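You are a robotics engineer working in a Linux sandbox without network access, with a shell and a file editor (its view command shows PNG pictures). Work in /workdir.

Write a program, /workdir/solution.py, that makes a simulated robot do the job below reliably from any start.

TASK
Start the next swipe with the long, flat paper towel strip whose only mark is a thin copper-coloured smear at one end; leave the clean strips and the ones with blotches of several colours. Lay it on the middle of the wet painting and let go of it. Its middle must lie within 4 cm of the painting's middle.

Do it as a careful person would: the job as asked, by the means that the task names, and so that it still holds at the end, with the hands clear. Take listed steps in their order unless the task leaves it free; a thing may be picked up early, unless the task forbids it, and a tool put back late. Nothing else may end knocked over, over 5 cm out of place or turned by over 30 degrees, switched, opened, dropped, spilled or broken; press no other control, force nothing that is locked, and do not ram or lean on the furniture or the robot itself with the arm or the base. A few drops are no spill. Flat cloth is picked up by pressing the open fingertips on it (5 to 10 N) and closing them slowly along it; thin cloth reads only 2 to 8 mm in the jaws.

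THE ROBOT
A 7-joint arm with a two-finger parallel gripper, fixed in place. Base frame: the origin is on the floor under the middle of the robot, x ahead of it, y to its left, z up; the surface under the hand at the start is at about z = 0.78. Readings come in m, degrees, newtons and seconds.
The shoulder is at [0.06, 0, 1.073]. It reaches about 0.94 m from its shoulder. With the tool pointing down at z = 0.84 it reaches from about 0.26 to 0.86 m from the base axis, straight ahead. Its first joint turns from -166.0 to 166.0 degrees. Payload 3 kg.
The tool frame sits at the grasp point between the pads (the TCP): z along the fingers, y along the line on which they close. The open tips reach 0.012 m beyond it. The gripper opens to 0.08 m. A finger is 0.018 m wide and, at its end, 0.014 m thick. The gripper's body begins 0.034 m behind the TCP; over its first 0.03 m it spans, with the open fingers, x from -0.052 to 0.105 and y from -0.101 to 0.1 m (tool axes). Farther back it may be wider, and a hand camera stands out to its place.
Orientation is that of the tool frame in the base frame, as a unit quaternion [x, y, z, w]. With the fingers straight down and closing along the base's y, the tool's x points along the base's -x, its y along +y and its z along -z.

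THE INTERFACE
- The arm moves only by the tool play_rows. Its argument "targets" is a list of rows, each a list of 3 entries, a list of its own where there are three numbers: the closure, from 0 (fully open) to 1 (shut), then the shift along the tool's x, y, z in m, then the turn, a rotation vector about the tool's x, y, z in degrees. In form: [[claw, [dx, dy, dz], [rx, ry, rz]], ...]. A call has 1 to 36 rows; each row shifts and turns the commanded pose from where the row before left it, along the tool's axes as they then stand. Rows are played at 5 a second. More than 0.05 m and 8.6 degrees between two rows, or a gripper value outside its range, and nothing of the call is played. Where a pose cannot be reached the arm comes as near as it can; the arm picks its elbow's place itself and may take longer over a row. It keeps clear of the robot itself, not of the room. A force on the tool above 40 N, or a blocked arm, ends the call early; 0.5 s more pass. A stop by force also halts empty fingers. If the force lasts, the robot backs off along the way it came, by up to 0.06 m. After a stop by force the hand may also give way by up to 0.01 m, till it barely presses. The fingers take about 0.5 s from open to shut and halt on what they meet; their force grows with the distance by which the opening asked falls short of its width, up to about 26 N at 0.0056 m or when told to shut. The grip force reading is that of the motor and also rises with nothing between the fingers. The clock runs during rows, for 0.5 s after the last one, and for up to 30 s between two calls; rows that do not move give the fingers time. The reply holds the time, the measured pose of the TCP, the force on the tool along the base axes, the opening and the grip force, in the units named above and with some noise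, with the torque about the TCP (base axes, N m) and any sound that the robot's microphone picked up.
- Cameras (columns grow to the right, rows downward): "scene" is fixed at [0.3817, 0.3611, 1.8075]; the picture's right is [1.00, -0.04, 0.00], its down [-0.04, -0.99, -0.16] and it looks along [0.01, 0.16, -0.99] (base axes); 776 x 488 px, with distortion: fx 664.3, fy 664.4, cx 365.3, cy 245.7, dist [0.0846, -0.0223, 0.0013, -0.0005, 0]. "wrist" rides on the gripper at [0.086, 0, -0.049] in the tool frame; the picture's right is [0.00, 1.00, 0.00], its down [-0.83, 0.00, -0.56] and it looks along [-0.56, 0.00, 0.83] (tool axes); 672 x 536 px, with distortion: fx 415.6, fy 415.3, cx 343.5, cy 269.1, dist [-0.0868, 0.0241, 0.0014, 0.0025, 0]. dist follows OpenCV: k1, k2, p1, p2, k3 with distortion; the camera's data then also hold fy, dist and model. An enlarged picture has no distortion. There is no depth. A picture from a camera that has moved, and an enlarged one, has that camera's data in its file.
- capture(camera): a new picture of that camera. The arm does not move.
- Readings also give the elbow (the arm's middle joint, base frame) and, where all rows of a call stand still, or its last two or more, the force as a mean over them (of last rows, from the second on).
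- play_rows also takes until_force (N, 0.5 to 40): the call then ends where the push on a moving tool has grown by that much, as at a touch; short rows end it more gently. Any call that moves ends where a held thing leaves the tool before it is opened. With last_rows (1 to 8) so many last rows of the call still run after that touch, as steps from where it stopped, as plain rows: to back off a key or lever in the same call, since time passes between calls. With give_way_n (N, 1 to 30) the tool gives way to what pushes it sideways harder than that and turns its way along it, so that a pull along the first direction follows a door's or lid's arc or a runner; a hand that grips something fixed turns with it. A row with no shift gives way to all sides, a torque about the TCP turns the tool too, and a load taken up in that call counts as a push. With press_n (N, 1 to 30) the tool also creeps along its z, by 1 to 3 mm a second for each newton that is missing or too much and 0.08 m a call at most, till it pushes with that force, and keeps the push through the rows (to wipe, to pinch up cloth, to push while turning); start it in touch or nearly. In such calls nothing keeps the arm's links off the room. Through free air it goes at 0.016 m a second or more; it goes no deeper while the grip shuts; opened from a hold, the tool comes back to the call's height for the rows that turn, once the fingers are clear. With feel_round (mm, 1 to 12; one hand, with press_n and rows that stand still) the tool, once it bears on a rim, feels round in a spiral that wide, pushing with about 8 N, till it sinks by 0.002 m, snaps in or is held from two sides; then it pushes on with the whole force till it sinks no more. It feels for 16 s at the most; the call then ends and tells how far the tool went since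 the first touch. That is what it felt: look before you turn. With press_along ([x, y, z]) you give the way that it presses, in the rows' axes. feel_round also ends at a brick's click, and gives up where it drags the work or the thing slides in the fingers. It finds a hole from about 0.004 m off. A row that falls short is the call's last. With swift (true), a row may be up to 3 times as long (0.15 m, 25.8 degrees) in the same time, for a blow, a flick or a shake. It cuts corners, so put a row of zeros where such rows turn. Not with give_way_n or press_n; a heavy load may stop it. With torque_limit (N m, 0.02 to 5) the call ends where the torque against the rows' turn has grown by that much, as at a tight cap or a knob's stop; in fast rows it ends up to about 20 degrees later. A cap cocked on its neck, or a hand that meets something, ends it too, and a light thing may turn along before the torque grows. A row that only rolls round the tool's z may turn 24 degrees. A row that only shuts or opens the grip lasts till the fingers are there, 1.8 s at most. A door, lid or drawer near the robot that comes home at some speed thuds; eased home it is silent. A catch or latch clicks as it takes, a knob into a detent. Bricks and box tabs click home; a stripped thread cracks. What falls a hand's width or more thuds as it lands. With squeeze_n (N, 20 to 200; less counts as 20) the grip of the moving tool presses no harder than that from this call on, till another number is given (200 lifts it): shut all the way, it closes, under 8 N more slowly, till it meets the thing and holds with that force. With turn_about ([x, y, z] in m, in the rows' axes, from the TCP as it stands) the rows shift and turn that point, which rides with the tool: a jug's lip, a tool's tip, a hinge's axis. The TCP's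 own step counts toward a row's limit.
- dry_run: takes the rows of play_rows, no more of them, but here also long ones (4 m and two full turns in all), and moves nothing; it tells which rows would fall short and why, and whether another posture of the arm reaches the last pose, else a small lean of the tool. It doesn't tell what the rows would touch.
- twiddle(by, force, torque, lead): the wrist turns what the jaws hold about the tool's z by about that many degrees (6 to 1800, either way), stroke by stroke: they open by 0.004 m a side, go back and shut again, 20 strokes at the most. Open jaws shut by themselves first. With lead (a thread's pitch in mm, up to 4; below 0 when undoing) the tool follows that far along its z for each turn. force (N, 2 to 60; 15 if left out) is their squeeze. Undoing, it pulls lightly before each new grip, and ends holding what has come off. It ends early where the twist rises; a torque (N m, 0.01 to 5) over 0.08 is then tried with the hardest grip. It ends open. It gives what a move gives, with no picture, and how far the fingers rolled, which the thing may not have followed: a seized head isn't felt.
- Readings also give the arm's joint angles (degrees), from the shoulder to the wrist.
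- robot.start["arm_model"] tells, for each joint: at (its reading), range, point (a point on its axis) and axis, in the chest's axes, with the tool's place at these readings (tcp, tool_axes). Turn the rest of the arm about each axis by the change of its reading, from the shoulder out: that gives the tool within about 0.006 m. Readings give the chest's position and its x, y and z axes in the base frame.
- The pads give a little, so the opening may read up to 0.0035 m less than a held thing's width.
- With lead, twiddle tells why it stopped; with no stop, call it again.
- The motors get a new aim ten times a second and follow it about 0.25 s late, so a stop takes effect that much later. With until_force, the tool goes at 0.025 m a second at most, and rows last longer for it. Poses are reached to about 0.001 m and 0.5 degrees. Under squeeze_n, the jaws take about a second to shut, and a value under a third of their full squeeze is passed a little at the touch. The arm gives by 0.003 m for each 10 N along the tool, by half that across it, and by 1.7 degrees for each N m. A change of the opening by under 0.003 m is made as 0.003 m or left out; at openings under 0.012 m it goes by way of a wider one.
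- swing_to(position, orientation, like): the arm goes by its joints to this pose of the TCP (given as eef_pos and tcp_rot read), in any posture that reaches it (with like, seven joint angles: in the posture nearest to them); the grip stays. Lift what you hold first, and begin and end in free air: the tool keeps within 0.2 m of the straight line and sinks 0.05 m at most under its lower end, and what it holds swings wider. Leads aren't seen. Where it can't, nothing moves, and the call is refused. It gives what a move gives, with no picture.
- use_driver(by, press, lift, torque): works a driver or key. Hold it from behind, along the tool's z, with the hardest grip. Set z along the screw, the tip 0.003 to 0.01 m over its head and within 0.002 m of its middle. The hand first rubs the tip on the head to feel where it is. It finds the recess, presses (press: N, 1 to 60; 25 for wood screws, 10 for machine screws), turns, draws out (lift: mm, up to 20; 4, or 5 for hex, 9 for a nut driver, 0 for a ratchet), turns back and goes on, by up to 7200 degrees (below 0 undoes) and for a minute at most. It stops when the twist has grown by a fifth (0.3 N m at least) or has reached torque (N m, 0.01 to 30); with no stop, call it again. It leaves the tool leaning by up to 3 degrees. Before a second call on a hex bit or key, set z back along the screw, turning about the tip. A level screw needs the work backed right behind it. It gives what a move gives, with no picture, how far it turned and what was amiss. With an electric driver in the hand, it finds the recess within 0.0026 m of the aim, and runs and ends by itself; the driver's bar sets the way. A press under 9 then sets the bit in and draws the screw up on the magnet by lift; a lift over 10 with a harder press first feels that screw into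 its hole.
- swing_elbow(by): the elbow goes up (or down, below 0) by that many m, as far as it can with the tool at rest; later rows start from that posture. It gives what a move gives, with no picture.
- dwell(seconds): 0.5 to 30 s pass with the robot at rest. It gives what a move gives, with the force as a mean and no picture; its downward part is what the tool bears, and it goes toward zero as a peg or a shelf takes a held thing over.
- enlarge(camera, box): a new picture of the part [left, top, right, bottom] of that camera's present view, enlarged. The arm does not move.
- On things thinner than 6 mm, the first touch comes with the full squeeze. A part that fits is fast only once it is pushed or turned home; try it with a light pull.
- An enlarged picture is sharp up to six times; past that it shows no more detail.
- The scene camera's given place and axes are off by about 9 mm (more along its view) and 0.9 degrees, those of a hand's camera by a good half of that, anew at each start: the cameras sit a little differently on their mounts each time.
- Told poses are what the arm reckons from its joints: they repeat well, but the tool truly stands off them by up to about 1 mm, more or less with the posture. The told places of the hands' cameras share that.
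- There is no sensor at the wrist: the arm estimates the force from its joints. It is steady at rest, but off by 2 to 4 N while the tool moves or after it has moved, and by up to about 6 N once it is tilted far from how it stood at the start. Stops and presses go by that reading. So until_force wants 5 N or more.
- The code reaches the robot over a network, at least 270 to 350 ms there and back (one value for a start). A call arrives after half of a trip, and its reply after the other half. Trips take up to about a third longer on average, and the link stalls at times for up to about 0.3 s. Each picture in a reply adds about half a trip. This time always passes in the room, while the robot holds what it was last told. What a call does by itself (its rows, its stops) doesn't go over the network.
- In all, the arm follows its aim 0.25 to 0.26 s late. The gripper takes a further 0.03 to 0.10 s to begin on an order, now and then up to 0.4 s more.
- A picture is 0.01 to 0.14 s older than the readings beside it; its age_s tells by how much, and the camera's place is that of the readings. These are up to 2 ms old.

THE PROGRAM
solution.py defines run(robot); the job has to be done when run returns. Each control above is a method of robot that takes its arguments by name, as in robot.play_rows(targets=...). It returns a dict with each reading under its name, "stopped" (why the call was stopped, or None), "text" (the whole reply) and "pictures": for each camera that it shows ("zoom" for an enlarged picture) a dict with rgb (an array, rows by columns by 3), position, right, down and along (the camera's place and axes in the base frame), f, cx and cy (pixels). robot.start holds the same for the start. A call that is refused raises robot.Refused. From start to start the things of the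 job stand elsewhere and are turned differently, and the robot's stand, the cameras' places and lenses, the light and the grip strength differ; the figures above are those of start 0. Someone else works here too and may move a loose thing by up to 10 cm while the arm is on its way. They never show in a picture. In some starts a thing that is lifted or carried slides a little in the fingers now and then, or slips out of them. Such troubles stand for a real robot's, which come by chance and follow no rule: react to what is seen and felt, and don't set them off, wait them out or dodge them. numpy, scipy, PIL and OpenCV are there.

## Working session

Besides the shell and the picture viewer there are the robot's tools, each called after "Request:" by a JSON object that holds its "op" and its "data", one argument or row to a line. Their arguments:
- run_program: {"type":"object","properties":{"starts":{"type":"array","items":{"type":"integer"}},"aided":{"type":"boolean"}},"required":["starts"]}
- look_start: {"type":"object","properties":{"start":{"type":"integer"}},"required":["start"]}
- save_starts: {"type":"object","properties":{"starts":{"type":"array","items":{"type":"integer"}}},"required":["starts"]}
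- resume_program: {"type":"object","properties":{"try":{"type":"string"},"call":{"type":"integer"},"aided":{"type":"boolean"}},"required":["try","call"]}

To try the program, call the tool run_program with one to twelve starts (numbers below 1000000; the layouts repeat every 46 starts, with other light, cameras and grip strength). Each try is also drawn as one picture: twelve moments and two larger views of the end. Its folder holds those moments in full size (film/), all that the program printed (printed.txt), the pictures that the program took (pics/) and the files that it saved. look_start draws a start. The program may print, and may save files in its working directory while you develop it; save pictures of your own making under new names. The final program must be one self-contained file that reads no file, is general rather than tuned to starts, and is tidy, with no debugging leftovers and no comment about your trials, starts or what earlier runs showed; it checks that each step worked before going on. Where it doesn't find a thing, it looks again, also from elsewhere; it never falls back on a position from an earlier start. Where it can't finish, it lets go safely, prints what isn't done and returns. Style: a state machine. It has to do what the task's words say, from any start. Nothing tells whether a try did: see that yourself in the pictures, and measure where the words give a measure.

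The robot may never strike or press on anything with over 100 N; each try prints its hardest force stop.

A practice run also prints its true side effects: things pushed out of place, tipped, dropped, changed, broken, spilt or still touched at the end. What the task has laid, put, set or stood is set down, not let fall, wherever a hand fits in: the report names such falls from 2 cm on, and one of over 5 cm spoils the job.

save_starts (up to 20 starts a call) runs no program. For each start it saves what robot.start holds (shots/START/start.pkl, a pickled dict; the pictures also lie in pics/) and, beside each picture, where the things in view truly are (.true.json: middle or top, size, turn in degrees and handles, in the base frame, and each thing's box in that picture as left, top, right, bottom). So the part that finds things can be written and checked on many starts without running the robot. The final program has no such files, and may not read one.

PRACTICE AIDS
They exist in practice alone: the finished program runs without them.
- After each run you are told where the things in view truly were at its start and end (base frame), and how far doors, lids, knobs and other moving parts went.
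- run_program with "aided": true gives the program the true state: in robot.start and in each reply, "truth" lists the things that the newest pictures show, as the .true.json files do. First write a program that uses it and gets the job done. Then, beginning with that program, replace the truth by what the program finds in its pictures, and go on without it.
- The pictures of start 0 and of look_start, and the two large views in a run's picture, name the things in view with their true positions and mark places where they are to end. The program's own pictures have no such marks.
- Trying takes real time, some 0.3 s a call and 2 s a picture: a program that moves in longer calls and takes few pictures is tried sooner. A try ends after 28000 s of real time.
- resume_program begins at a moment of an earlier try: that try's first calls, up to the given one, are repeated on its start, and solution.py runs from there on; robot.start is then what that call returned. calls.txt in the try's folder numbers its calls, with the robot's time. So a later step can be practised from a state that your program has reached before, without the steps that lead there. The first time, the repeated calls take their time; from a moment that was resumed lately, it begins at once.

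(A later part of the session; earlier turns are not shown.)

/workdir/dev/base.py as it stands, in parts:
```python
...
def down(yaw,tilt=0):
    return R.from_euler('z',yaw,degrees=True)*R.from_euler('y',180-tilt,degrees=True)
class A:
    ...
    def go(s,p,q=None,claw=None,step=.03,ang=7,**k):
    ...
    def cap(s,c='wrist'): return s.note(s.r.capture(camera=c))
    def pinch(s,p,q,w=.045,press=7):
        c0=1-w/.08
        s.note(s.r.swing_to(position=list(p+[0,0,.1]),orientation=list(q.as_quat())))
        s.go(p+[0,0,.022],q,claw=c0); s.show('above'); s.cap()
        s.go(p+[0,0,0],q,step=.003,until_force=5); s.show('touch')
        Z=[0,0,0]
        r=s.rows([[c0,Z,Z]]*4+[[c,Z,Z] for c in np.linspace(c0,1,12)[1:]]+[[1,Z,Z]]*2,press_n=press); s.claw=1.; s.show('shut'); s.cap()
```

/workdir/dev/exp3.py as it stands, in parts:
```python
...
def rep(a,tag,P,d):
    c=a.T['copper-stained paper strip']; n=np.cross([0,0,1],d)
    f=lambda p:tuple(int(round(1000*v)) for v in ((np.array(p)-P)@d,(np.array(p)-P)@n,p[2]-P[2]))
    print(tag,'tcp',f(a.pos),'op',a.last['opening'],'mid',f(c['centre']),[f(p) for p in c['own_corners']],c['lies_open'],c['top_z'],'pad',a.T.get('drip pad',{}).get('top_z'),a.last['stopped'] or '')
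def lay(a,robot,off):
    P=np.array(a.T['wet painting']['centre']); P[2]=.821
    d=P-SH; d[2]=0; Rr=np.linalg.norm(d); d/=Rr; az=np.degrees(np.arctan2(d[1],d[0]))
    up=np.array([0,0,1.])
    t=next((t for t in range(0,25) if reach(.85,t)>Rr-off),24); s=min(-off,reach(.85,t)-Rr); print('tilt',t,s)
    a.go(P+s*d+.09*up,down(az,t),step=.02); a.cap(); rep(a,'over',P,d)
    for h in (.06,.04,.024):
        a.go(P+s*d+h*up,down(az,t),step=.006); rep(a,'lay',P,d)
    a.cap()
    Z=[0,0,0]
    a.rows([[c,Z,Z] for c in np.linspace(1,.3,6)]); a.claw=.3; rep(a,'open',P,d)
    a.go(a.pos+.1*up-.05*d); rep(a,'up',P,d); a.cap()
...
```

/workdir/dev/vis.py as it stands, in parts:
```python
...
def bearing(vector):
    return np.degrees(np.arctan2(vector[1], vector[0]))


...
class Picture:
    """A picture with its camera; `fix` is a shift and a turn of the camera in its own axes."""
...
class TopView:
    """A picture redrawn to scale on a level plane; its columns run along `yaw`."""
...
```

Request:
{"op": "run_program", "data": {
  "starts": [2,11,20,30],
  "aided": true
}}

```text
start 2: the program ran to its end; ended at 41 s after 28 calls; force stops 0; side effects: none; picture: runs/008_start2/film.png
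truly, at the start (base frame, m): copper-stained paper strip middle [0.542, -0.096, 0.781], its own corners [[0.584, -0.206, 0.782], [0.636, -0.166, 0.782], [0.5, 0.013, 0.78], [0.449, -0.027, 0.787]], 100% lying open; wet painting middle [0.789, -0.496, 0.801], turned 133.0 degrees; paper towel strip middle [0.281, -0.512, 0.785], its own corners [[0.303, -0.626, 0.791], [0.357, -0.601, 0.783], [0.259, -0.398, 0.78], [0.205, -0.424, 0.78]], 100% lying open; paper towel strip middle [0.298, -0.507, 0.781], its own corners [[0.365, -0.58, 0.781], [0.395, -0.528, 0.782], [0.23, -0.434, 0.78], [0.2, -0.486, 0.78]], 100% lying open; paper towel strip middle [0.299, -0.514, 0.783], its own corners [[0.344, -0.621, 0.78], [0.391, -0.585, 0.783], [0.254, -0.406, 0.78], [0.207, -0.443, 0.782]], 100% lying open; paper towel strip middle [0.307, -0.51, 0.782], its own corners [[0.382, -0.599, 0.781], [0.416, -0.549, 0.781], [0.231, -0.422, 0.78], [0.197, -0.471, 0.78]], 100% lying open; old paint brush middle [0.256, -0.555, 0.789], turned -48.0 degrees; paper towel strip middle [0.307, -0.508, 0.78], its own corners [[0.375, -0.568, 0.78], [0.397, -0.512, 0.782], [0.239, -0.449, 0.78], [0.217, -0.504, 0.78]], 100% lying open; ball stylus middle [0.221, -0.55, 0.786], turned -44.0 degrees; paper towel strip middle [0.308, -0.523, 0.782], its own corners [[0.365, -0.625, 0.78], [0.408, -0.583, 0.781], [0.252, -0.421, 0.781], [0.209, -0.463, 0.782]], 100% lying open; paper towel strip middle [0.318, -0.532, 0.781], its own corners [[0.401, -0.613, 0.78], [0.431, -0.561, 0.782], [0.235, -0.45, 0.781], [0.206, -0.502, 0.781]], 100% lying open; ball stylus middle [0.238, -0.586, 0.785], turned -40.0 degrees; paper towel strip middle [0.339, -0.198, 0.78], its own corners [[0.245, -0.266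, 0.78], [0.291, -0.304, 0.78], [0.434, -0.13, 0.78], [0.387, -0.092, 0.78]], 100% lying open; ball stylus middle [0.238, -0.597, 0.783], turned -41.0 degrees; silicone spatula middle [0.478, -0.633, 0.836], turned 172.0 degrees
truly, at the end (base frame, m): copper-stained paper strip middle [0.534, -0.095, 0.789], its own corners [[0.538, -0.199, 0.782], [0.6, -0.177, 0.782], [0.529, -0.005, 0.821], [0.469, -0.022, 0.81]], 84% lying open; wet painting middle [0.789, -0.496, 0.801], turned 133.0 degrees; paper towel strip middle [0.339, -0.198, 0.78], its own corners [[0.245, -0.266, 0.78], [0.291, -0.304, 0.78], [0.434, -0.13, 0.78], [0.387, -0.092, 0.78]], 100% lying open; dial middle [-0.035, -0.474, 0.828], turned to 0.0 degrees (shut 0.0, open 355.0); paper towel strip middle [0.281, -0.512, 0.785], its own corners [[0.303, -0.626, 0.791], [0.357, -0.601, 0.783], [0.259, -0.398, 0.78], [0.205, -0.424, 0.78]], 100% lying open; paper towel strip middle [0.298, -0.507, 0.781], its own corners [[0.365, -0.58, 0.781], [0.395, -0.528, 0.782], [0.23, -0.434, 0.78], [0.2, -0.486, 0.78]], 100% lying open; paper towel strip middle [0.299, -0.514, 0.783], its own corners [[0.344, -0.621, 0.78], [0.391, -0.585, 0.783], [0.254, -0.406, 0.78], [0.207, -0.443, 0.782]], 100% lying open; old paint brush middle [0.256, -0.555, 0.789], turned -48.0 degrees; paper towel strip middle [0.307, -0.51, 0.782], its own corners [[0.382, -0.599, 0.781], [0.416, -0.549, 0.781], [0.231, -0.422, 0.78], [0.197, -0.471, 0.78]], 100% lying open; paper towel strip middle [0.307, -0.508, 0.78], its own corners [[0.375, -0.568, 0.78], [0.397, -0.512, 0.782], [0.239, -0.449, 0.78], [0.217, -0.504, 0.78]], 100% lying open; ball stylus middle [0.221, -0.55, 0.786], turned -44.0 degrees; kitchen timer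 middle [-0.035, -0.474, 0.797], turned 60.0 degrees; paper towel strip middle [0.308, -0.523, 0.782], its own corners [[0.365, -0.625, 0.78], [0.408, -0.583, 0.781], [0.252, -0.421, 0.781], [0.209, -0.463, 0.782]], 100% lying open; paper towel strip middle [0.318, -0.532, 0.781], its own corners [[0.401, -0.613, 0.78], [0.431, -0.561, 0.782], [0.235, -0.45, 0.781], [0.206, -0.502, 0.781]], 100% lying open; ball stylus middle [0.238, -0.586, 0.785], turned -40.0 degrees; ball stylus middle [0.238, -0.597, 0.783], turned -41.0 degrees
truly, parts that move: torch igniter slides from 0 (shut) to 6 (open) mm: -0 at the start, -0 to -0 on the way, -0 at the end; torch gas knob turns from 0 (shut) to 90 (open) degrees: 0 at the start, 0 to 0 on the way, 0 at the end; dial turns from 0 (shut) to 355 (open) degrees: 0 at the start, 0 to 0 on the way, 0 at the end
shut tcp (0, 1, 13) op 0.0 mid (20, -5, 11) [(103, -63, 2), (119, 1, 2), (-37, 44, 46), (-68, -11, 42)] 0.76 0.826 pad 0.781 
lift tcp (-1, 0, 126) op 0.0 mid (19, -6, 9) [(105, -65, 2), (125, -3, 2), (-55, 45, 41), (-78, -13, 30)] 0.84 0.821 pad 0.781 
drop tcp (213, -139, 110) op 0.0 mid (19, -6, 9) [(105, -65, 2), (125, -3, 2), (-55, 45, 41), (-78, -13, 30)] 0.84 0.821 pad 0.781

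start 11: the program ran to its end; ended at 42 s after 28 calls; force stops 0; side effects: none; picture: runs/008_start11/film.png
truly, at the start (base frame, m): copper-stained paper strip middle [0.451, 0.115, 0.781], its own corners [[0.558, 0.067, 0.782], [0.567, 0.133, 0.782], [0.344, 0.163, 0.78], [0.336, 0.098, 0.787]], 100% lying open; wet painting middle [0.893, 0.011, 0.801], turned 170.0 degrees; paper towel strip middle [0.38, -0.1, 0.78], its own corners [[0.361, -0.215, 0.78], [0.421, -0.209, 0.78], [0.399, 0.015, 0.78], [0.339, 0.009, 0.78]], 100% lying open; paper towel strip middle [0.561, -0.363, 0.785], its own corners [[0.657, -0.428, 0.791], [0.677, -0.373, 0.783], [0.465, -0.298, 0.78], [0.445, -0.355, 0.78]], 100% lying open; paper towel strip middle [0.569, -0.348, 0.781], its own corners [[0.668, -0.351, 0.781], [0.652, -0.294, 0.782], [0.469, -0.344, 0.78], [0.485, -0.402, 0.78]], 100% lying open; paper towel strip middle [0.575, -0.352, 0.783], its own corners [[0.682, -0.396, 0.78], [0.69, -0.337, 0.783], [0.467, -0.308, 0.78], [0.459, -0.367, 0.782]], 100% lying open; paper towel strip middle [0.576, -0.342, 0.78], its own corners [[0.666, -0.337, 0.78], [0.643, -0.282, 0.782], [0.486, -0.348, 0.78], [0.51, -0.403, 0.78]], 100% lying open; paper towel strip middle [0.578, -0.344, 0.782], its own corners [[0.694, -0.353, 0.781], [0.683, -0.294, 0.781], [0.462, -0.335, 0.78], [0.473, -0.394, 0.78]], 100% lying open; dial middle [0.31, -0.56, 0.828], turned to 0.0 degrees (shut 0.0, open 355.0); old paint brush middle [0.573, -0.411, 0.789], turned -3.0 degrees; ball stylus middle [0.545, -0.433, 0.786], turned 1.0 degrees; paper towel strip middle [0.588, -0.352, 0.782], its own corners [[0.7, -0.384, 0.78], [0.701, -0.324, 0.781],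 [0.476, -0.32, 0.781], [0.475, -0.38, 0.782]], 100% lying open; kitchen timer middle [0.31, -0.56, 0.797], turned 105.0 degrees; paper towel strip middle [0.601, -0.351, 0.781], its own corners [[0.717, -0.35, 0.78], [0.701, -0.292, 0.782], [0.485, -0.352, 0.781], [0.501, -0.41, 0.781]], 100% lying open; ball stylus middle [0.583, -0.447, 0.785], turned 5.0 degrees; ball stylus middle [0.591, -0.454, 0.783], turned 4.0 degrees
truly, at the end (base frame, m): copper-stained paper strip middle [0.44, 0.111, 0.786], its own corners [[0.517, 0.04, 0.782], [0.547, 0.099, 0.782], [0.36, 0.172, 0.806], [0.337, 0.114, 0.789]], 89% lying open; wet painting middle [0.893, 0.011, 0.801], turned 170.0 degrees; paper towel strip middle [0.38, -0.1, 0.78], its own corners [[0.361, -0.215, 0.78], [0.421, -0.209, 0.78], [0.399, 0.015, 0.78], [0.339, 0.009, 0.78]], 100% lying open; paper towel strip middle [0.561, -0.363, 0.785], its own corners [[0.657, -0.428, 0.791], [0.677, -0.373, 0.783], [0.465, -0.298, 0.78], [0.445, -0.355, 0.78]], 100% lying open; paper towel strip middle [0.569, -0.348, 0.781], its own corners [[0.668, -0.351, 0.781], [0.652, -0.294, 0.782], [0.469, -0.344, 0.78], [0.485, -0.402, 0.78]], 100% lying open; paper towel strip middle [0.576, -0.342, 0.78], its own corners [[0.666, -0.337, 0.78], [0.643, -0.282, 0.782], [0.486, -0.348, 0.78], [0.51, -0.403, 0.78]], 100% lying open; paper towel strip middle [0.578, -0.344, 0.782], its own corners [[0.694, -0.353, 0.781], [0.683, -0.294, 0.781], [0.462, -0.335, 0.78], [0.473, -0.394, 0.78]], 100% lying open; paper towel strip middle [0.575, -0.352, 0.783], its own corners [[0.682, -0.396, 0.78], [0.69, -0.337, 0.783], [0.467, -0.308, 0.78], [0.459, -0.367, 0.782]], 100% lying open; paper towel strip middle [0.588,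 -0.352, 0.782], its own corners [[0.7, -0.384, 0.78], [0.701, -0.324, 0.781], [0.476, -0.32, 0.781], [0.475, -0.38, 0.782]], 100% lying open; old paint brush middle [0.573, -0.411, 0.789], turned -3.0 degrees; paper towel strip middle [0.601, -0.351, 0.781], its own corners [[0.717, -0.35, 0.78], [0.701, -0.292, 0.782], [0.485, -0.352, 0.781], [0.501, -0.41, 0.781]], 100% lying open; ball stylus middle [0.545, -0.433, 0.786], turned 1.0 degrees
truly, parts that move: dial turns from 0 (shut) to 355 (open) degrees: 0 at the start, 0 to 0 on the way, 0 at the end; torch igniter slides from 0 (shut) to 6 (open) mm: -0 at the start, -0 to -0 on the way, -0 at the end; torch gas knob turns from 0 (shut) to 90 (open) degrees: 0 at the start, 0 to 0 on the way, 0 at the end
shut tcp (0, 0, 13) op 0.0 mid (18, -5, 11) [(100, -65, 2), (118, -1, 2), (-42, 43, 52), (-77, -5, 33)] 0.77 0.832 pad 0.781 
lift tcp (0, 0, 127) op 0.0 mid (15, -5, 6) [(100, -66, 2), (122, -3, 2), (-73, 44, 26), (-88, -16, 9)] 0.89 0.806 pad 0.781 
drop tcp (-45, 80, 100) op 0.0 mid (15, -5, 6) [(100, -66, 2), (122, -3, 2), (-73, 44, 26), (-88, -16, 9)] 0.89 0.806 pad 0.781

start 20: the program ran to its end; ended at 48 s after 28 calls; force stops 0; side effects: none; picture: runs/008_start20/film.png
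truly, at the start (base frame, m): copper-stained paper strip middle [0.167, 0.471, 0.781], its own corners [[0.276, 0.513, 0.782], [0.237, 0.565, 0.782], [0.058, 0.429, 0.78], [0.098, 0.378, 0.787]], 100% lying open; wet painting middle [0.549, 0.675, 0.801], turned -47.0 degrees; used paper strip middle [0.18, 0.615, 0.783], its own corners [[0.2, 0.536, 0.782], [0.247, 0.569, 0.782], [0.158, 0.693, 0.782], [0.114, 0.661, 0.782]], 100% lying open; torch igniter middle [-0.124, 0.689, 0.908], slid to -0.0 (shut 0.0, open 0.006); torch gas knob middle [-0.141, 0.707, 0.936], turned to 0.0 degrees (shut 0.0, open 90.0); paper towel strip middle [0.269, 0.269, 0.78], its own corners [[0.337, 0.174, 0.78], [0.375, 0.221, 0.78], [0.201, 0.363, 0.78], [0.163, 0.317, 0.78]], 100% lying open; used paper strip middle [0.149, 0.685, 0.785], its own corners [[0.123, 0.611, 0.782], [0.188, 0.615, 0.782], [0.16, 0.687, 0.784], [0.102, 0.718, 0.787]], 84% lying open; butane torch middle [-0.156, 0.721, 0.853], turned 135.0 degrees
truly, at the end (base frame, m): copper-stained paper strip middle [0.162, 0.462, 0.786], its own corners [[0.267, 0.463, 0.782], [0.249, 0.526, 0.782], [0.06, 0.451, 0.807], [0.084, 0.395, 0.786]], 86% lying open; wet painting middle [0.549, 0.675, 0.801], turned -47.0 degrees; paper towel strip middle [0.269, 0.269, 0.78], its own corners [[0.337, 0.174, 0.78], [0.375, 0.221, 0.78], [0.201, 0.363, 0.78], [0.163, 0.317, 0.78]], 100% lying open; dial middle [0.544, -0.106, 0.828], turned to 0.0 degrees (shut 0.0, open 355.0); paper towel strip middle [0.583, 0.21, 0.785], its own corners [[0.697, 0.232, 0.791], [0.671, 0.286, 0.783], [0.469, 0.188, 0.78], [0.495, 0.134, 0.78]], 100% lying open; paper towel strip middle [0.577, 0.227, 0.781], its own corners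 [[0.65, 0.295, 0.781], [0.598, 0.324, 0.782], [0.504, 0.159, 0.78], [0.557, 0.13, 0.78]], 100% lying open; paper towel strip middle [0.584, 0.228, 0.783], its own corners [[0.692, 0.273, 0.78], [0.655, 0.32, 0.783], [0.477, 0.184, 0.78], [0.514, 0.136, 0.782]], 100% lying open; paper towel strip middle [0.581, 0.236, 0.782], its own corners [[0.67, 0.312, 0.781], [0.62, 0.346, 0.781], [0.493, 0.16, 0.78], [0.542, 0.126, 0.78]], 100% lying open; paper towel strip middle [0.579, 0.236, 0.78], its own corners [[0.638, 0.304, 0.78], [0.583, 0.326, 0.782], [0.519, 0.168, 0.78], [0.575, 0.146, 0.78]], 100% lying open; old paint brush middle [0.625, 0.185, 0.789], turned 42.0 degrees; ball stylus middle [0.621, 0.15, 0.786], turned 46.0 degrees; kitchen timer middle [0.544, -0.106, 0.797], turned 150.0 degrees; paper towel strip middle [0.594, 0.238, 0.782], its own corners [[0.696, 0.294, 0.78], [0.654, 0.337, 0.781], [0.492, 0.181, 0.781], [0.534, 0.138, 0.782]], 100% lying open; paper towel strip middle [0.602, 0.248, 0.781], its own corners [[0.684, 0.331, 0.78], [0.632, 0.36, 0.782], [0.521, 0.165, 0.781], [0.573, 0.135, 0.781]], 100% lying open; ball stylus middle [0.657, 0.167, 0.785], turned 50.0 degrees; ball stylus middle [0.668, 0.167, 0.783], turned 49.0 degrees
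truly, parts that move: torch igniter slides from 0 (shut) to 6 (open) mm: -0 at the start, -0 to -0 on the way, -0 at the end; torch gas knob turns from 0 (shut) to 90 (open) degrees: 0 at the start, 0 to 0 on the way, 0 at the end; dial turns from 0 (shut) to 355 (open) degrees: 0 at the start, 0 to 0 on the way, 0 at the end
shut tcp (0, 1, 13) op 0.0 mid (17, -4, 9) [(99, -65, 2), (119, -2, 2), (-56, 46, 45), (-83, -3, 15)] 0.78 0.825 pad 0.781 
lift tcp (-1, 0, 126) op 0.0 mid (16, -4, 6) [(100, -67, 2), (124, -6, 2), (-72, 49, 27), (-87, -10, 6)] 0.86 0.807 pad 0.781 
drop tcp (262, -128, 141) op 0.0 mid (16, -4, 6) [(100, -67, 2), (124, -6, 2), (-72, 49, 27), (-87, -10, 6)] 0.86 0.807 pad 0.781

start 30: the program ran to its end; ended at 61 s after 36 calls; force stops 0; side effects: none; picture: runs/008_start30/film.png
truly, at the start (base frame, m): copper-stained paper strip middle [0.451, 0.216, 0.781], its own corners [[0.558, 0.167, 0.782], [0.567, 0.233, 0.782], [0.344, 0.264, 0.78], [0.335, 0.198, 0.78]], 100% lying open; wet painting middle [0.895, 0.026, 0.801], turned -179.0 degrees; used paper strip middle [0.562, 0.308, 0.783], its own corners [[0.52, 0.238, 0.782], [0.577, 0.228, 0.782], [0.602, 0.378, 0.782], [0.548, 0.387, 0.782]], 100% lying open; paper towel strip middle [0.38, 0.0, 0.78], its own corners [[0.361, -0.115, 0.78], [0.421, -0.109, 0.78], [0.399, 0.115, 0.78], [0.339, 0.109, 0.78]], 100% lying open; used paper strip middle [0.589, 0.379, 0.785], its own corners [[0.518, 0.346, 0.782], [0.568, 0.302, 0.782], [0.599, 0.373, 0.784], [0.58, 0.436, 0.787]], 84% lying open; torch igniter middle [0.4, 0.575, 0.908], slid to -0.0 (shut 0.0, open 0.006); drip pad middle [0.736, 0.099, 0.781], its own corners [[1.016, -0.192, 0.781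], [1.016, 0.39, 0.781], [0.456, 0.39, 0.781], [0.456, -0.192, 0.781]], 100% lying open; torch gas knob middle [0.4, 0.6, 0.936], turned to 0.0 degrees (shut 0.0, open 90.0); butane torch middle [0.4, 0.62, 0.853], turned 90.0 degrees; silicone spatula middle [0.697, 0.504, 0.834], turned 130.0 degrees; paint cup middle [0.723, 0.472, 0.802], turned 90.0 degrees
truly, at the end (base frame, m): copper-stained paper strip middle [0.445, 0.215, 0.785], its own corners [[0.517, 0.139, 0.782], [0.548, 0.197, 0.782], [0.379, 0.288, 0.797], [0.346, 0.232, 0.791]], 86% lying open; wet painting middle [0.895, 0.026, 0.801], turned -179.0 degrees; paper towel strip middle [0.38, 0.0, 0.78], its own corners [[0.361, -0.115, 0.78], [0.421, -0.109, 0.78], [0.399, 0.115, 0.78], [0.339, 0.109, 0.78]], 100% lying open; dial middle [0.31, -0.46, 0.828], turned to 0.0 degrees (shut 0.0, open 355.0); paper towel strip middle [0.561, -0.263, 0.785], its own corners [[0.657, -0.328, 0.791], [0.677, -0.272, 0.783], [0.465, -0.198, 0.78], [0.445, -0.255, 0.78]], 100% lying open; paper towel strip middle [0.569, -0.248, 0.781], its own corners [[0.668, -0.251, 0.781], [0.652, -0.193, 0.782], [0.469, -0.244, 0.78], [0.485, -0.302, 0.78]], 100% lying open; paper towel strip middle [0.575, -0.252, 0.783], its own corners [[0.682, -0.296, 0.78], [0.69, -0.237, 0.783], [0.467, -0.207, 0.78], [0.459, -0.267, 0.782]], 100% lying open; paper towel strip middle [0.578, -0.244, 0.782], its own corners [[0.694, -0.253, 0.781], [0.683, -0.194, 0.781], [0.462, -0.235, 0.78], [0.473, -0.294, 0.78]], 100% lying open; paper towel strip middle [0.576, -0.242, 0.78], its own corners [[0.666, -0.236, 0.78], [0.643, -0.181, 0.782], [0.486, -0.248, 0.78], [0.51, -0.303, 0.78]], 100% lying open; old paint brush middle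 [0.573, -0.311, 0.789], turned -3.0 degrees; ball stylus middle [0.545, -0.332, 0.786], turned 1.0 degrees; kitchen timer middle [0.31, -0.46, 0.797], turned 105.0 degrees; paper towel strip middle [0.588, -0.252, 0.782], its own corners [[0.7, -0.284, 0.78], [0.701, -0.224, 0.781], [0.476, -0.219, 0.781], [0.475, -0.279, 0.782]], 100% lying open; paper towel strip middle [0.601, -0.251, 0.781], its own corners [[0.717, -0.25, 0.78], [0.701, -0.192, 0.782], [0.485, -0.252, 0.781], [0.501, -0.31, 0.781]], 100% lying open; ball stylus middle [0.583, -0.346, 0.785], turned 5.0 degrees; ball stylus middle [0.591, -0.354, 0.783], turned 4.0 degrees
truly, parts that move: torch igniter slides from 0 (shut) to 6 (open) mm: -0 at the start, -0 to -0 on the way, -0 at the end; torch gas knob turns from 0 (shut) to 90 (open) degrees: 0 at the start, 0 to 0 on the way, 0 at the end; dial turns from 0 (shut) to 355 (open) degrees: 0 at the start, 0 to 0 on the way, 0 at the end
shut tcp (1, 0, 13) op 0.0 mid (20, -4, 8) [(102, -64, 2), (118, 0, 2), (-39, 61, 23), (-72, 6, 28)] 0.8 0.808 pad 0.781 
lift tcp (-1, 0, 126) op 0.0 mid (19, -2, 5) [(101, -67, 2), (124, -5, 2), (-56, 61, 17), (-81, 1, 11)] 0.86 0.801 pad 0.781 
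tilt 5 -0.025
over tcp (-25, -2, 92) op 0.0 mid (-444, 203, -36) [(-374, 125, -39), (-342, 182, -39), (-508, 278, -24), (-542, 223, -30)] 0.86 0.801 pad 0.781 
lay tcp (-25, 1, 60) op 0.0 mid (-444, 203, -36) [(-374, 125, -39), (-342, 182, -39), (-508, 278, -24), (-542, 223, -30)] 0.86 0.801 pad 0.781 
lay tcp (-25, 0, 40) op 0.0 mid (-444, 203, -36) [(-374, 125, -39), (-342, 182, -39), (-508, 278, -24), (-542, 223, -30)] 0.86 0.801 pad 0.781 
lay tcp (-25, 1, 24) op 0.0 mid (-444, 203, -36) [(-374, 125, -39), (-342, 182, -39), (-508, 278, -24), (-542, 223, -30)] 0.86 0.801 pad 0.781 
open tcp (-25, 0, 24) op 0.0561 mid (-444, 203, -36) [(-374, 125, -39), (-342, 182, -39), (-508, 278, -24), (-542, 223, -30)] 0.86 0.801 pad 0.781 
up tcp (-75, 1, 124) op 0.0561 mid (-444, 203, -36) [(-374, 125, -39), (-342, 182, -39), (-508, 278, -24), (-542, 223, -30)] 0.86 0.801 pad 0.781
```

```bash
cd /workdir; python -c "
import pickle,cv2,numpy as np
rows=[]
for s in (2,11,30):
    D=pickle.load(open(f'runs/008_start{s}/data.pkl','rb'))
    rows.append(np.hstack([cv2.resize(D[k]['rgb'],(620,390),interpolation=cv2.INTER_AREA) for k in ('zs','zs2')]+[cv2.resize(D['w1']['rgb'],(489,390),interpolation=cv2.INTER_AREA)]))
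    print([ (k,D[k]['f'],D[k]['rgb'].shape) for k in ('zs','zp','zw')])
cv2.imwrite('pics/a.png',np.vstack(rows)[:,:,::-1])
"
```

```text
[('zs', 1856.4, (487, 776, 3)), ('zp', 1061.1, (487, 776, 3)), ('zw', 947.6, (487, 776, 3))]
[('zs', 2217.5, (487, 776, 3)), ('zp', 863.8, (487, 776, 3)), ('zw', 1029.2, (487, 776, 3))]
[('zs', 3010.2, (487, 776, 3)), ('zp', 1188.5, (487, 776, 3)), ('zw', 1404.7, (487, 776, 3))]
```

View /workdir/pics/a.png

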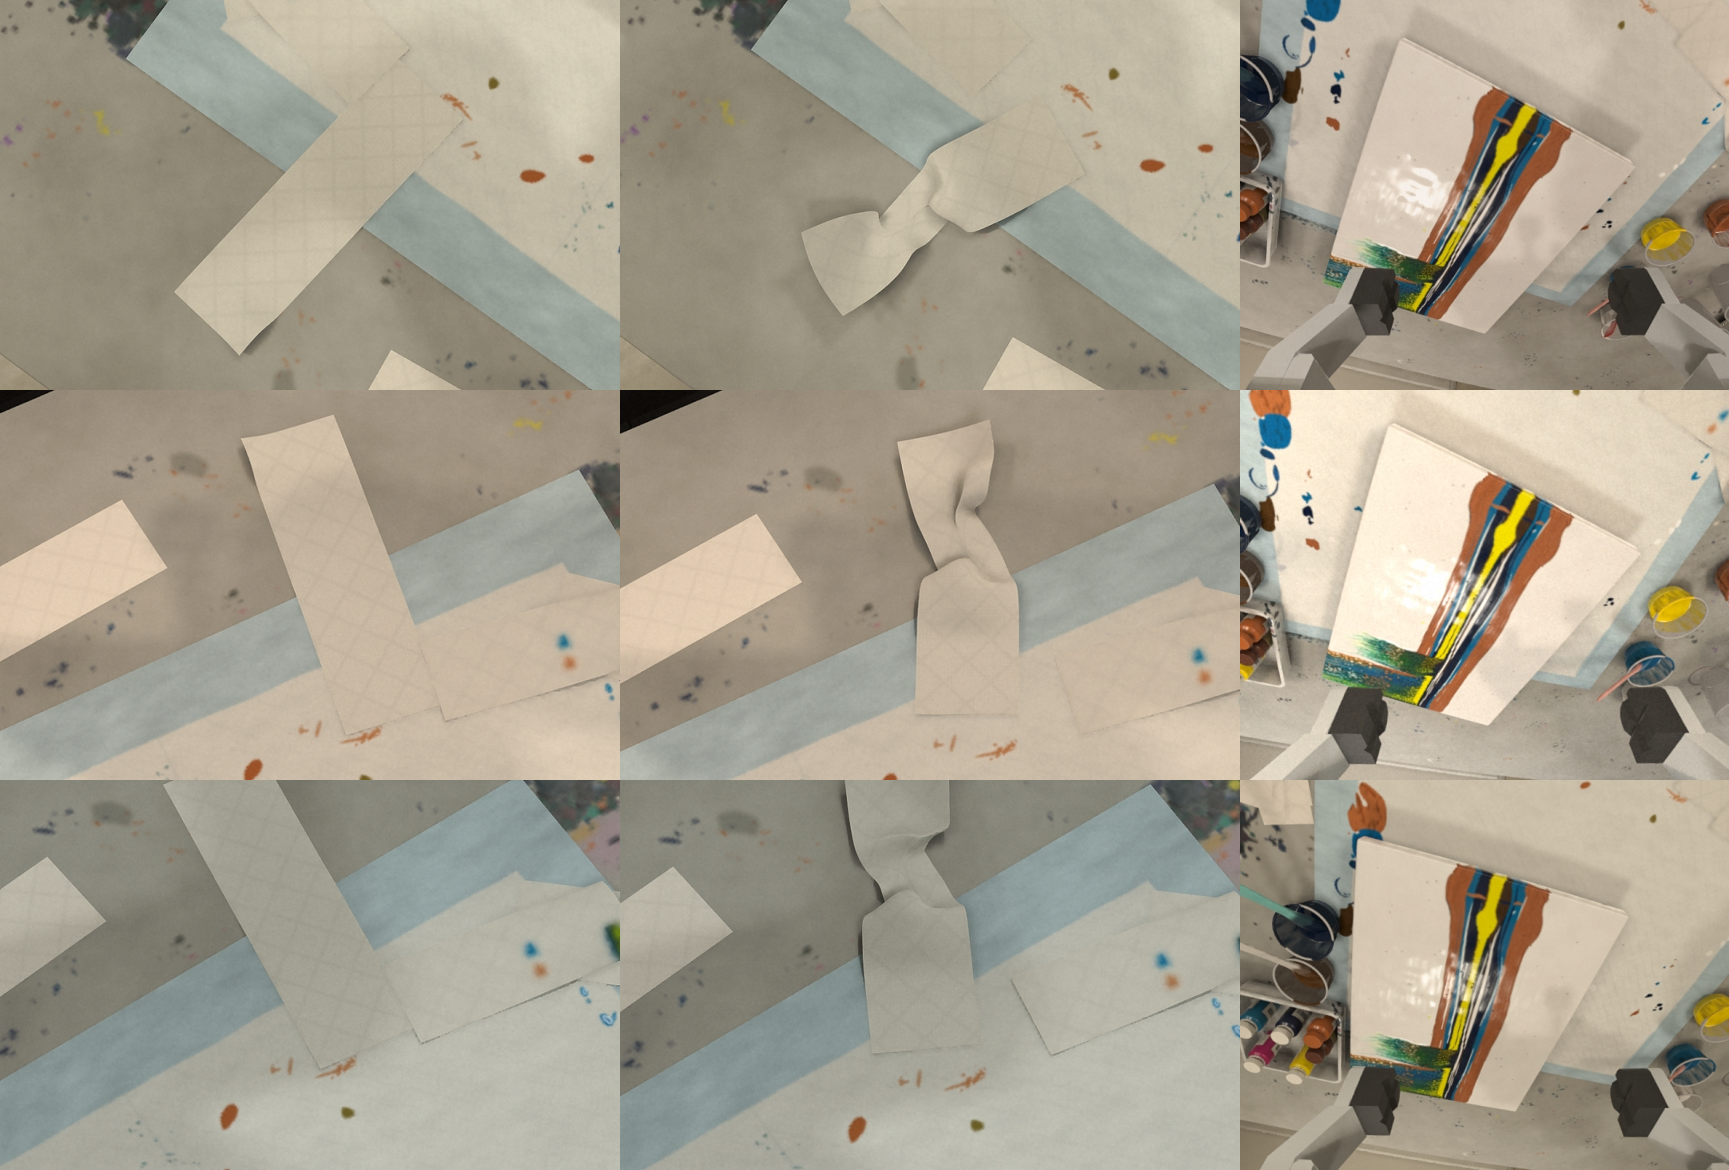

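```bash
cd /workdir; cat > dev/t3.py <<'E'
import sys,pickle
sys.path.insert(0,'dev')
from vis import *
rows=[]
for s in (2,11):
    D=pickle.load(open(f'runs/008_start{s}/data.pkl','rb')); r=[]
    for k in ('zs','zs2'):
        oc=np.array(D['scene_T']['copper-stained paper strip']['own_corners'])
        v=TopView(Picture(D[k]),.78,(oc[0]+oc[1])[:2]/2,bearing(oc[1]-oc[2]),(.13,.13),.00033)
        m=np.median(v.rgb.reshape(-1,3),0)
        r.append(np.clip((v.rgb-m)*3+150,0,255).astype(np.uint8))
    rows+=r
top=np.hstack(rows)
b=np.hstack([cv2.imread(f) for f in ('runs/005_start1/pics/020_wrist.png','runs/005_start1/pics/015_wrist.png','runs/005_start0/pics/020_wrist.png')])
b=cv2.resize(b,(top.shape[1],int(b.shape[0]*top.shape[1]/b.shape[1])),interpolation=cv2.INTER_AREA)
cv2.imwrite('pics/a.png',np.vstack([top[:,:,::-1],b]))
E
python dev/t3.py
```

```text
(no output)
```

View /workdir/pics/a.png

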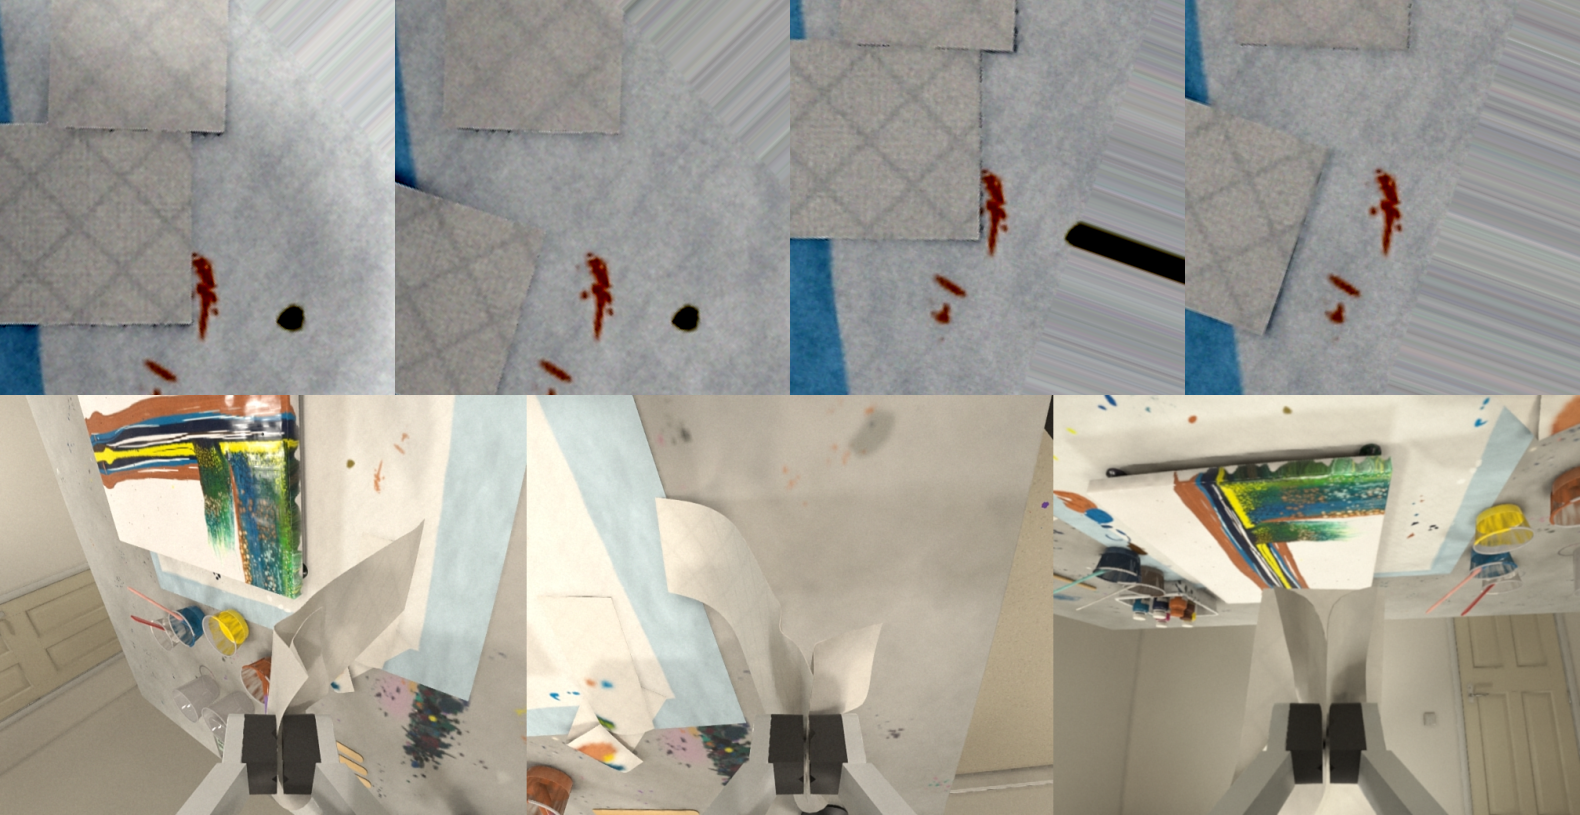

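```bash
cd /workdir; sed -n '1,/^def run/p' dev/exp3.py | head -n -1 | sed "s/; rep(a,'lay',P,d)//; s/; rep(a,'open',P,d)//; s/ a.cap(); rep(a,'over'/ rep(a,'over'/; s/^    a.cap()$//; s/,'pad',a.T.get('drip pad',{}).get('top_z')//" > dev/exp5.py; cat >> dev/exp5.py <<'E'
def pick(plist):
    import os,random
    for i,p in enumerate(plist):
        try: os.close(os.open(f'/workdir/dev/q/{i}',os.O_CREAT|os.O_EXCL)); return p
        except FileExistsError: pass
        except OSError as e: print(e); break
    return random.SystemRandom().choice(plist)
def run(robot):
    a=A(robot)
    w,off,lat,press=pick(PL); print('PARAM',w,off,lat,press)
    c=a.T['copper-stained paper strip']; oc=np.array(c['own_corners']); cc=np.array(c['centre'])
    ax=oc[1]-oc[2]; ax[2]=0; yaw=np.degrees(np.arctan2(ax[1],ax[0])); ax/=np.linalg.norm(ax)
    p=cc-off*ax+lat*np.cross([0,0,1],ax); p[2]=.78
    q=down(yaw)
    a.show=lambda t:None
    a.pinch(p,q,w=w,press=press)
    a.go(p+[0,0,.14],q,step=.02); a.cap(); rep(a,'lift',p,ax)
    if a.last['opening']>.0005: lay(a,robot,off)
    a.go(np.array([.1,.4,1.15]),down(100,30),step=.045,ang=8);a.go(np.array([.1,.45,1.2]),down(100,85),step=.045,ang=8)
E
mkdir -p dev/q; chmod 777 dev/q; rm -f dev/q/*
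(cat dev/base.py dev/exp5.py; echo "PL=[(.042,.025,0,7),(.042,.035,.004,7),(.042,.03,-.004,7),(.05,.025,0,7),(.05,.035,.004,7),(.05,.03,-.004,7)]") > solution.py
```

```text
(no output)
```

Request:
{"op": "run_program", "data": {
  "starts": [1,1,1,1,1,1],
  "aided": true
}}

```text
start 1: the program ran to its end; ended at 34 s after 17 calls; force stops 0; side effects: none; picture: runs/009_start1/film.png
truly, at the start (base frame, m): copper-stained paper strip middle [0.273, 0.436, 0.781], its own corners [[0.382, 0.477, 0.782], [0.343, 0.53, 0.782], [0.164, 0.394, 0.78], [0.204, 0.342, 0.787]], 100% lying open; wet painting middle [0.597, 0.651, 0.801], turned 42.0 degrees; torch igniter middle [-0.018, 0.654, 0.908], slid to -0.0 (shut 0.0, open 0.006); used paper strip middle [0.286, 0.579, 0.783], its own corners [[0.306, 0.501, 0.782], [0.353, 0.534, 0.782], [0.264, 0.657, 0.782], [0.22, 0.626, 0.782]], 100% lying open; butane torch middle [-0.049, 0.686, 0.853], turned 135.0 degrees; used paper strip middle [0.255, 0.649, 0.785], its own corners [[0.229, 0.576, 0.782], [0.294, 0.579, 0.782], [0.266, 0.652, 0.784], [0.208, 0.683, 0.787]], 84% lying open; paper towel strip middle [0.375, 0.233, 0.78], its own corners [[0.443, 0.139, 0.78], [0.481, 0.185, 0.78], [0.307, 0.328, 0.78], [0.269, 0.281, 0.78]], 100% lying open
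truly, at the end (base frame, m): copper-stained paper strip middle [0.595, 0.65, 0.825], its own corners [[0.696, 0.702, 0.822], [0.649, 0.748, 0.821], [0.495, 0.604, 0.821], [0.537, 0.555, 0.829]], 90% lying open; wet painting middle [0.597, 0.651, 0.801], turned 42.0 degrees; torch igniter middle [-0.018, 0.654, 0.908], slid to -0.0 (shut 0.0, open 0.006); butane torch middle [-0.049, 0.686, 0.853], turned 135.0 degrees
truly, parts that move: torch igniter slides from 0 (shut) to 6 (open) mm: -0 at the start, -0 to -0 on the way, -0 at the end
PARAM 0.042 0.025 0 7
lift tcp (-1, -1, 137) op 0.0018 mid (14, -1, 116) [(83, -46, 66), (79, 20, 61), (-75, 43, 114), (-86, -15, 134)] 0.6 0.92 
tilt 7 -0.025
over tcp (-25, 1, 89) op 0.0018 mid (-8, 1, 71) [(65, -45, 31), (57, 20, 19), (-97, 42, 56), (-107, -15, 85)] 0.62 0.918 
up tcp (-76, 0, 124) op 0.0559 mid (-2, 1, 4) [(102, -44, 1), (108, 22, 0), (-101, 49, 0), (-112, -15, 8)] 0.9 0.838
```

```bash
cd /workdir; ls dev/q
```

```text
0
```

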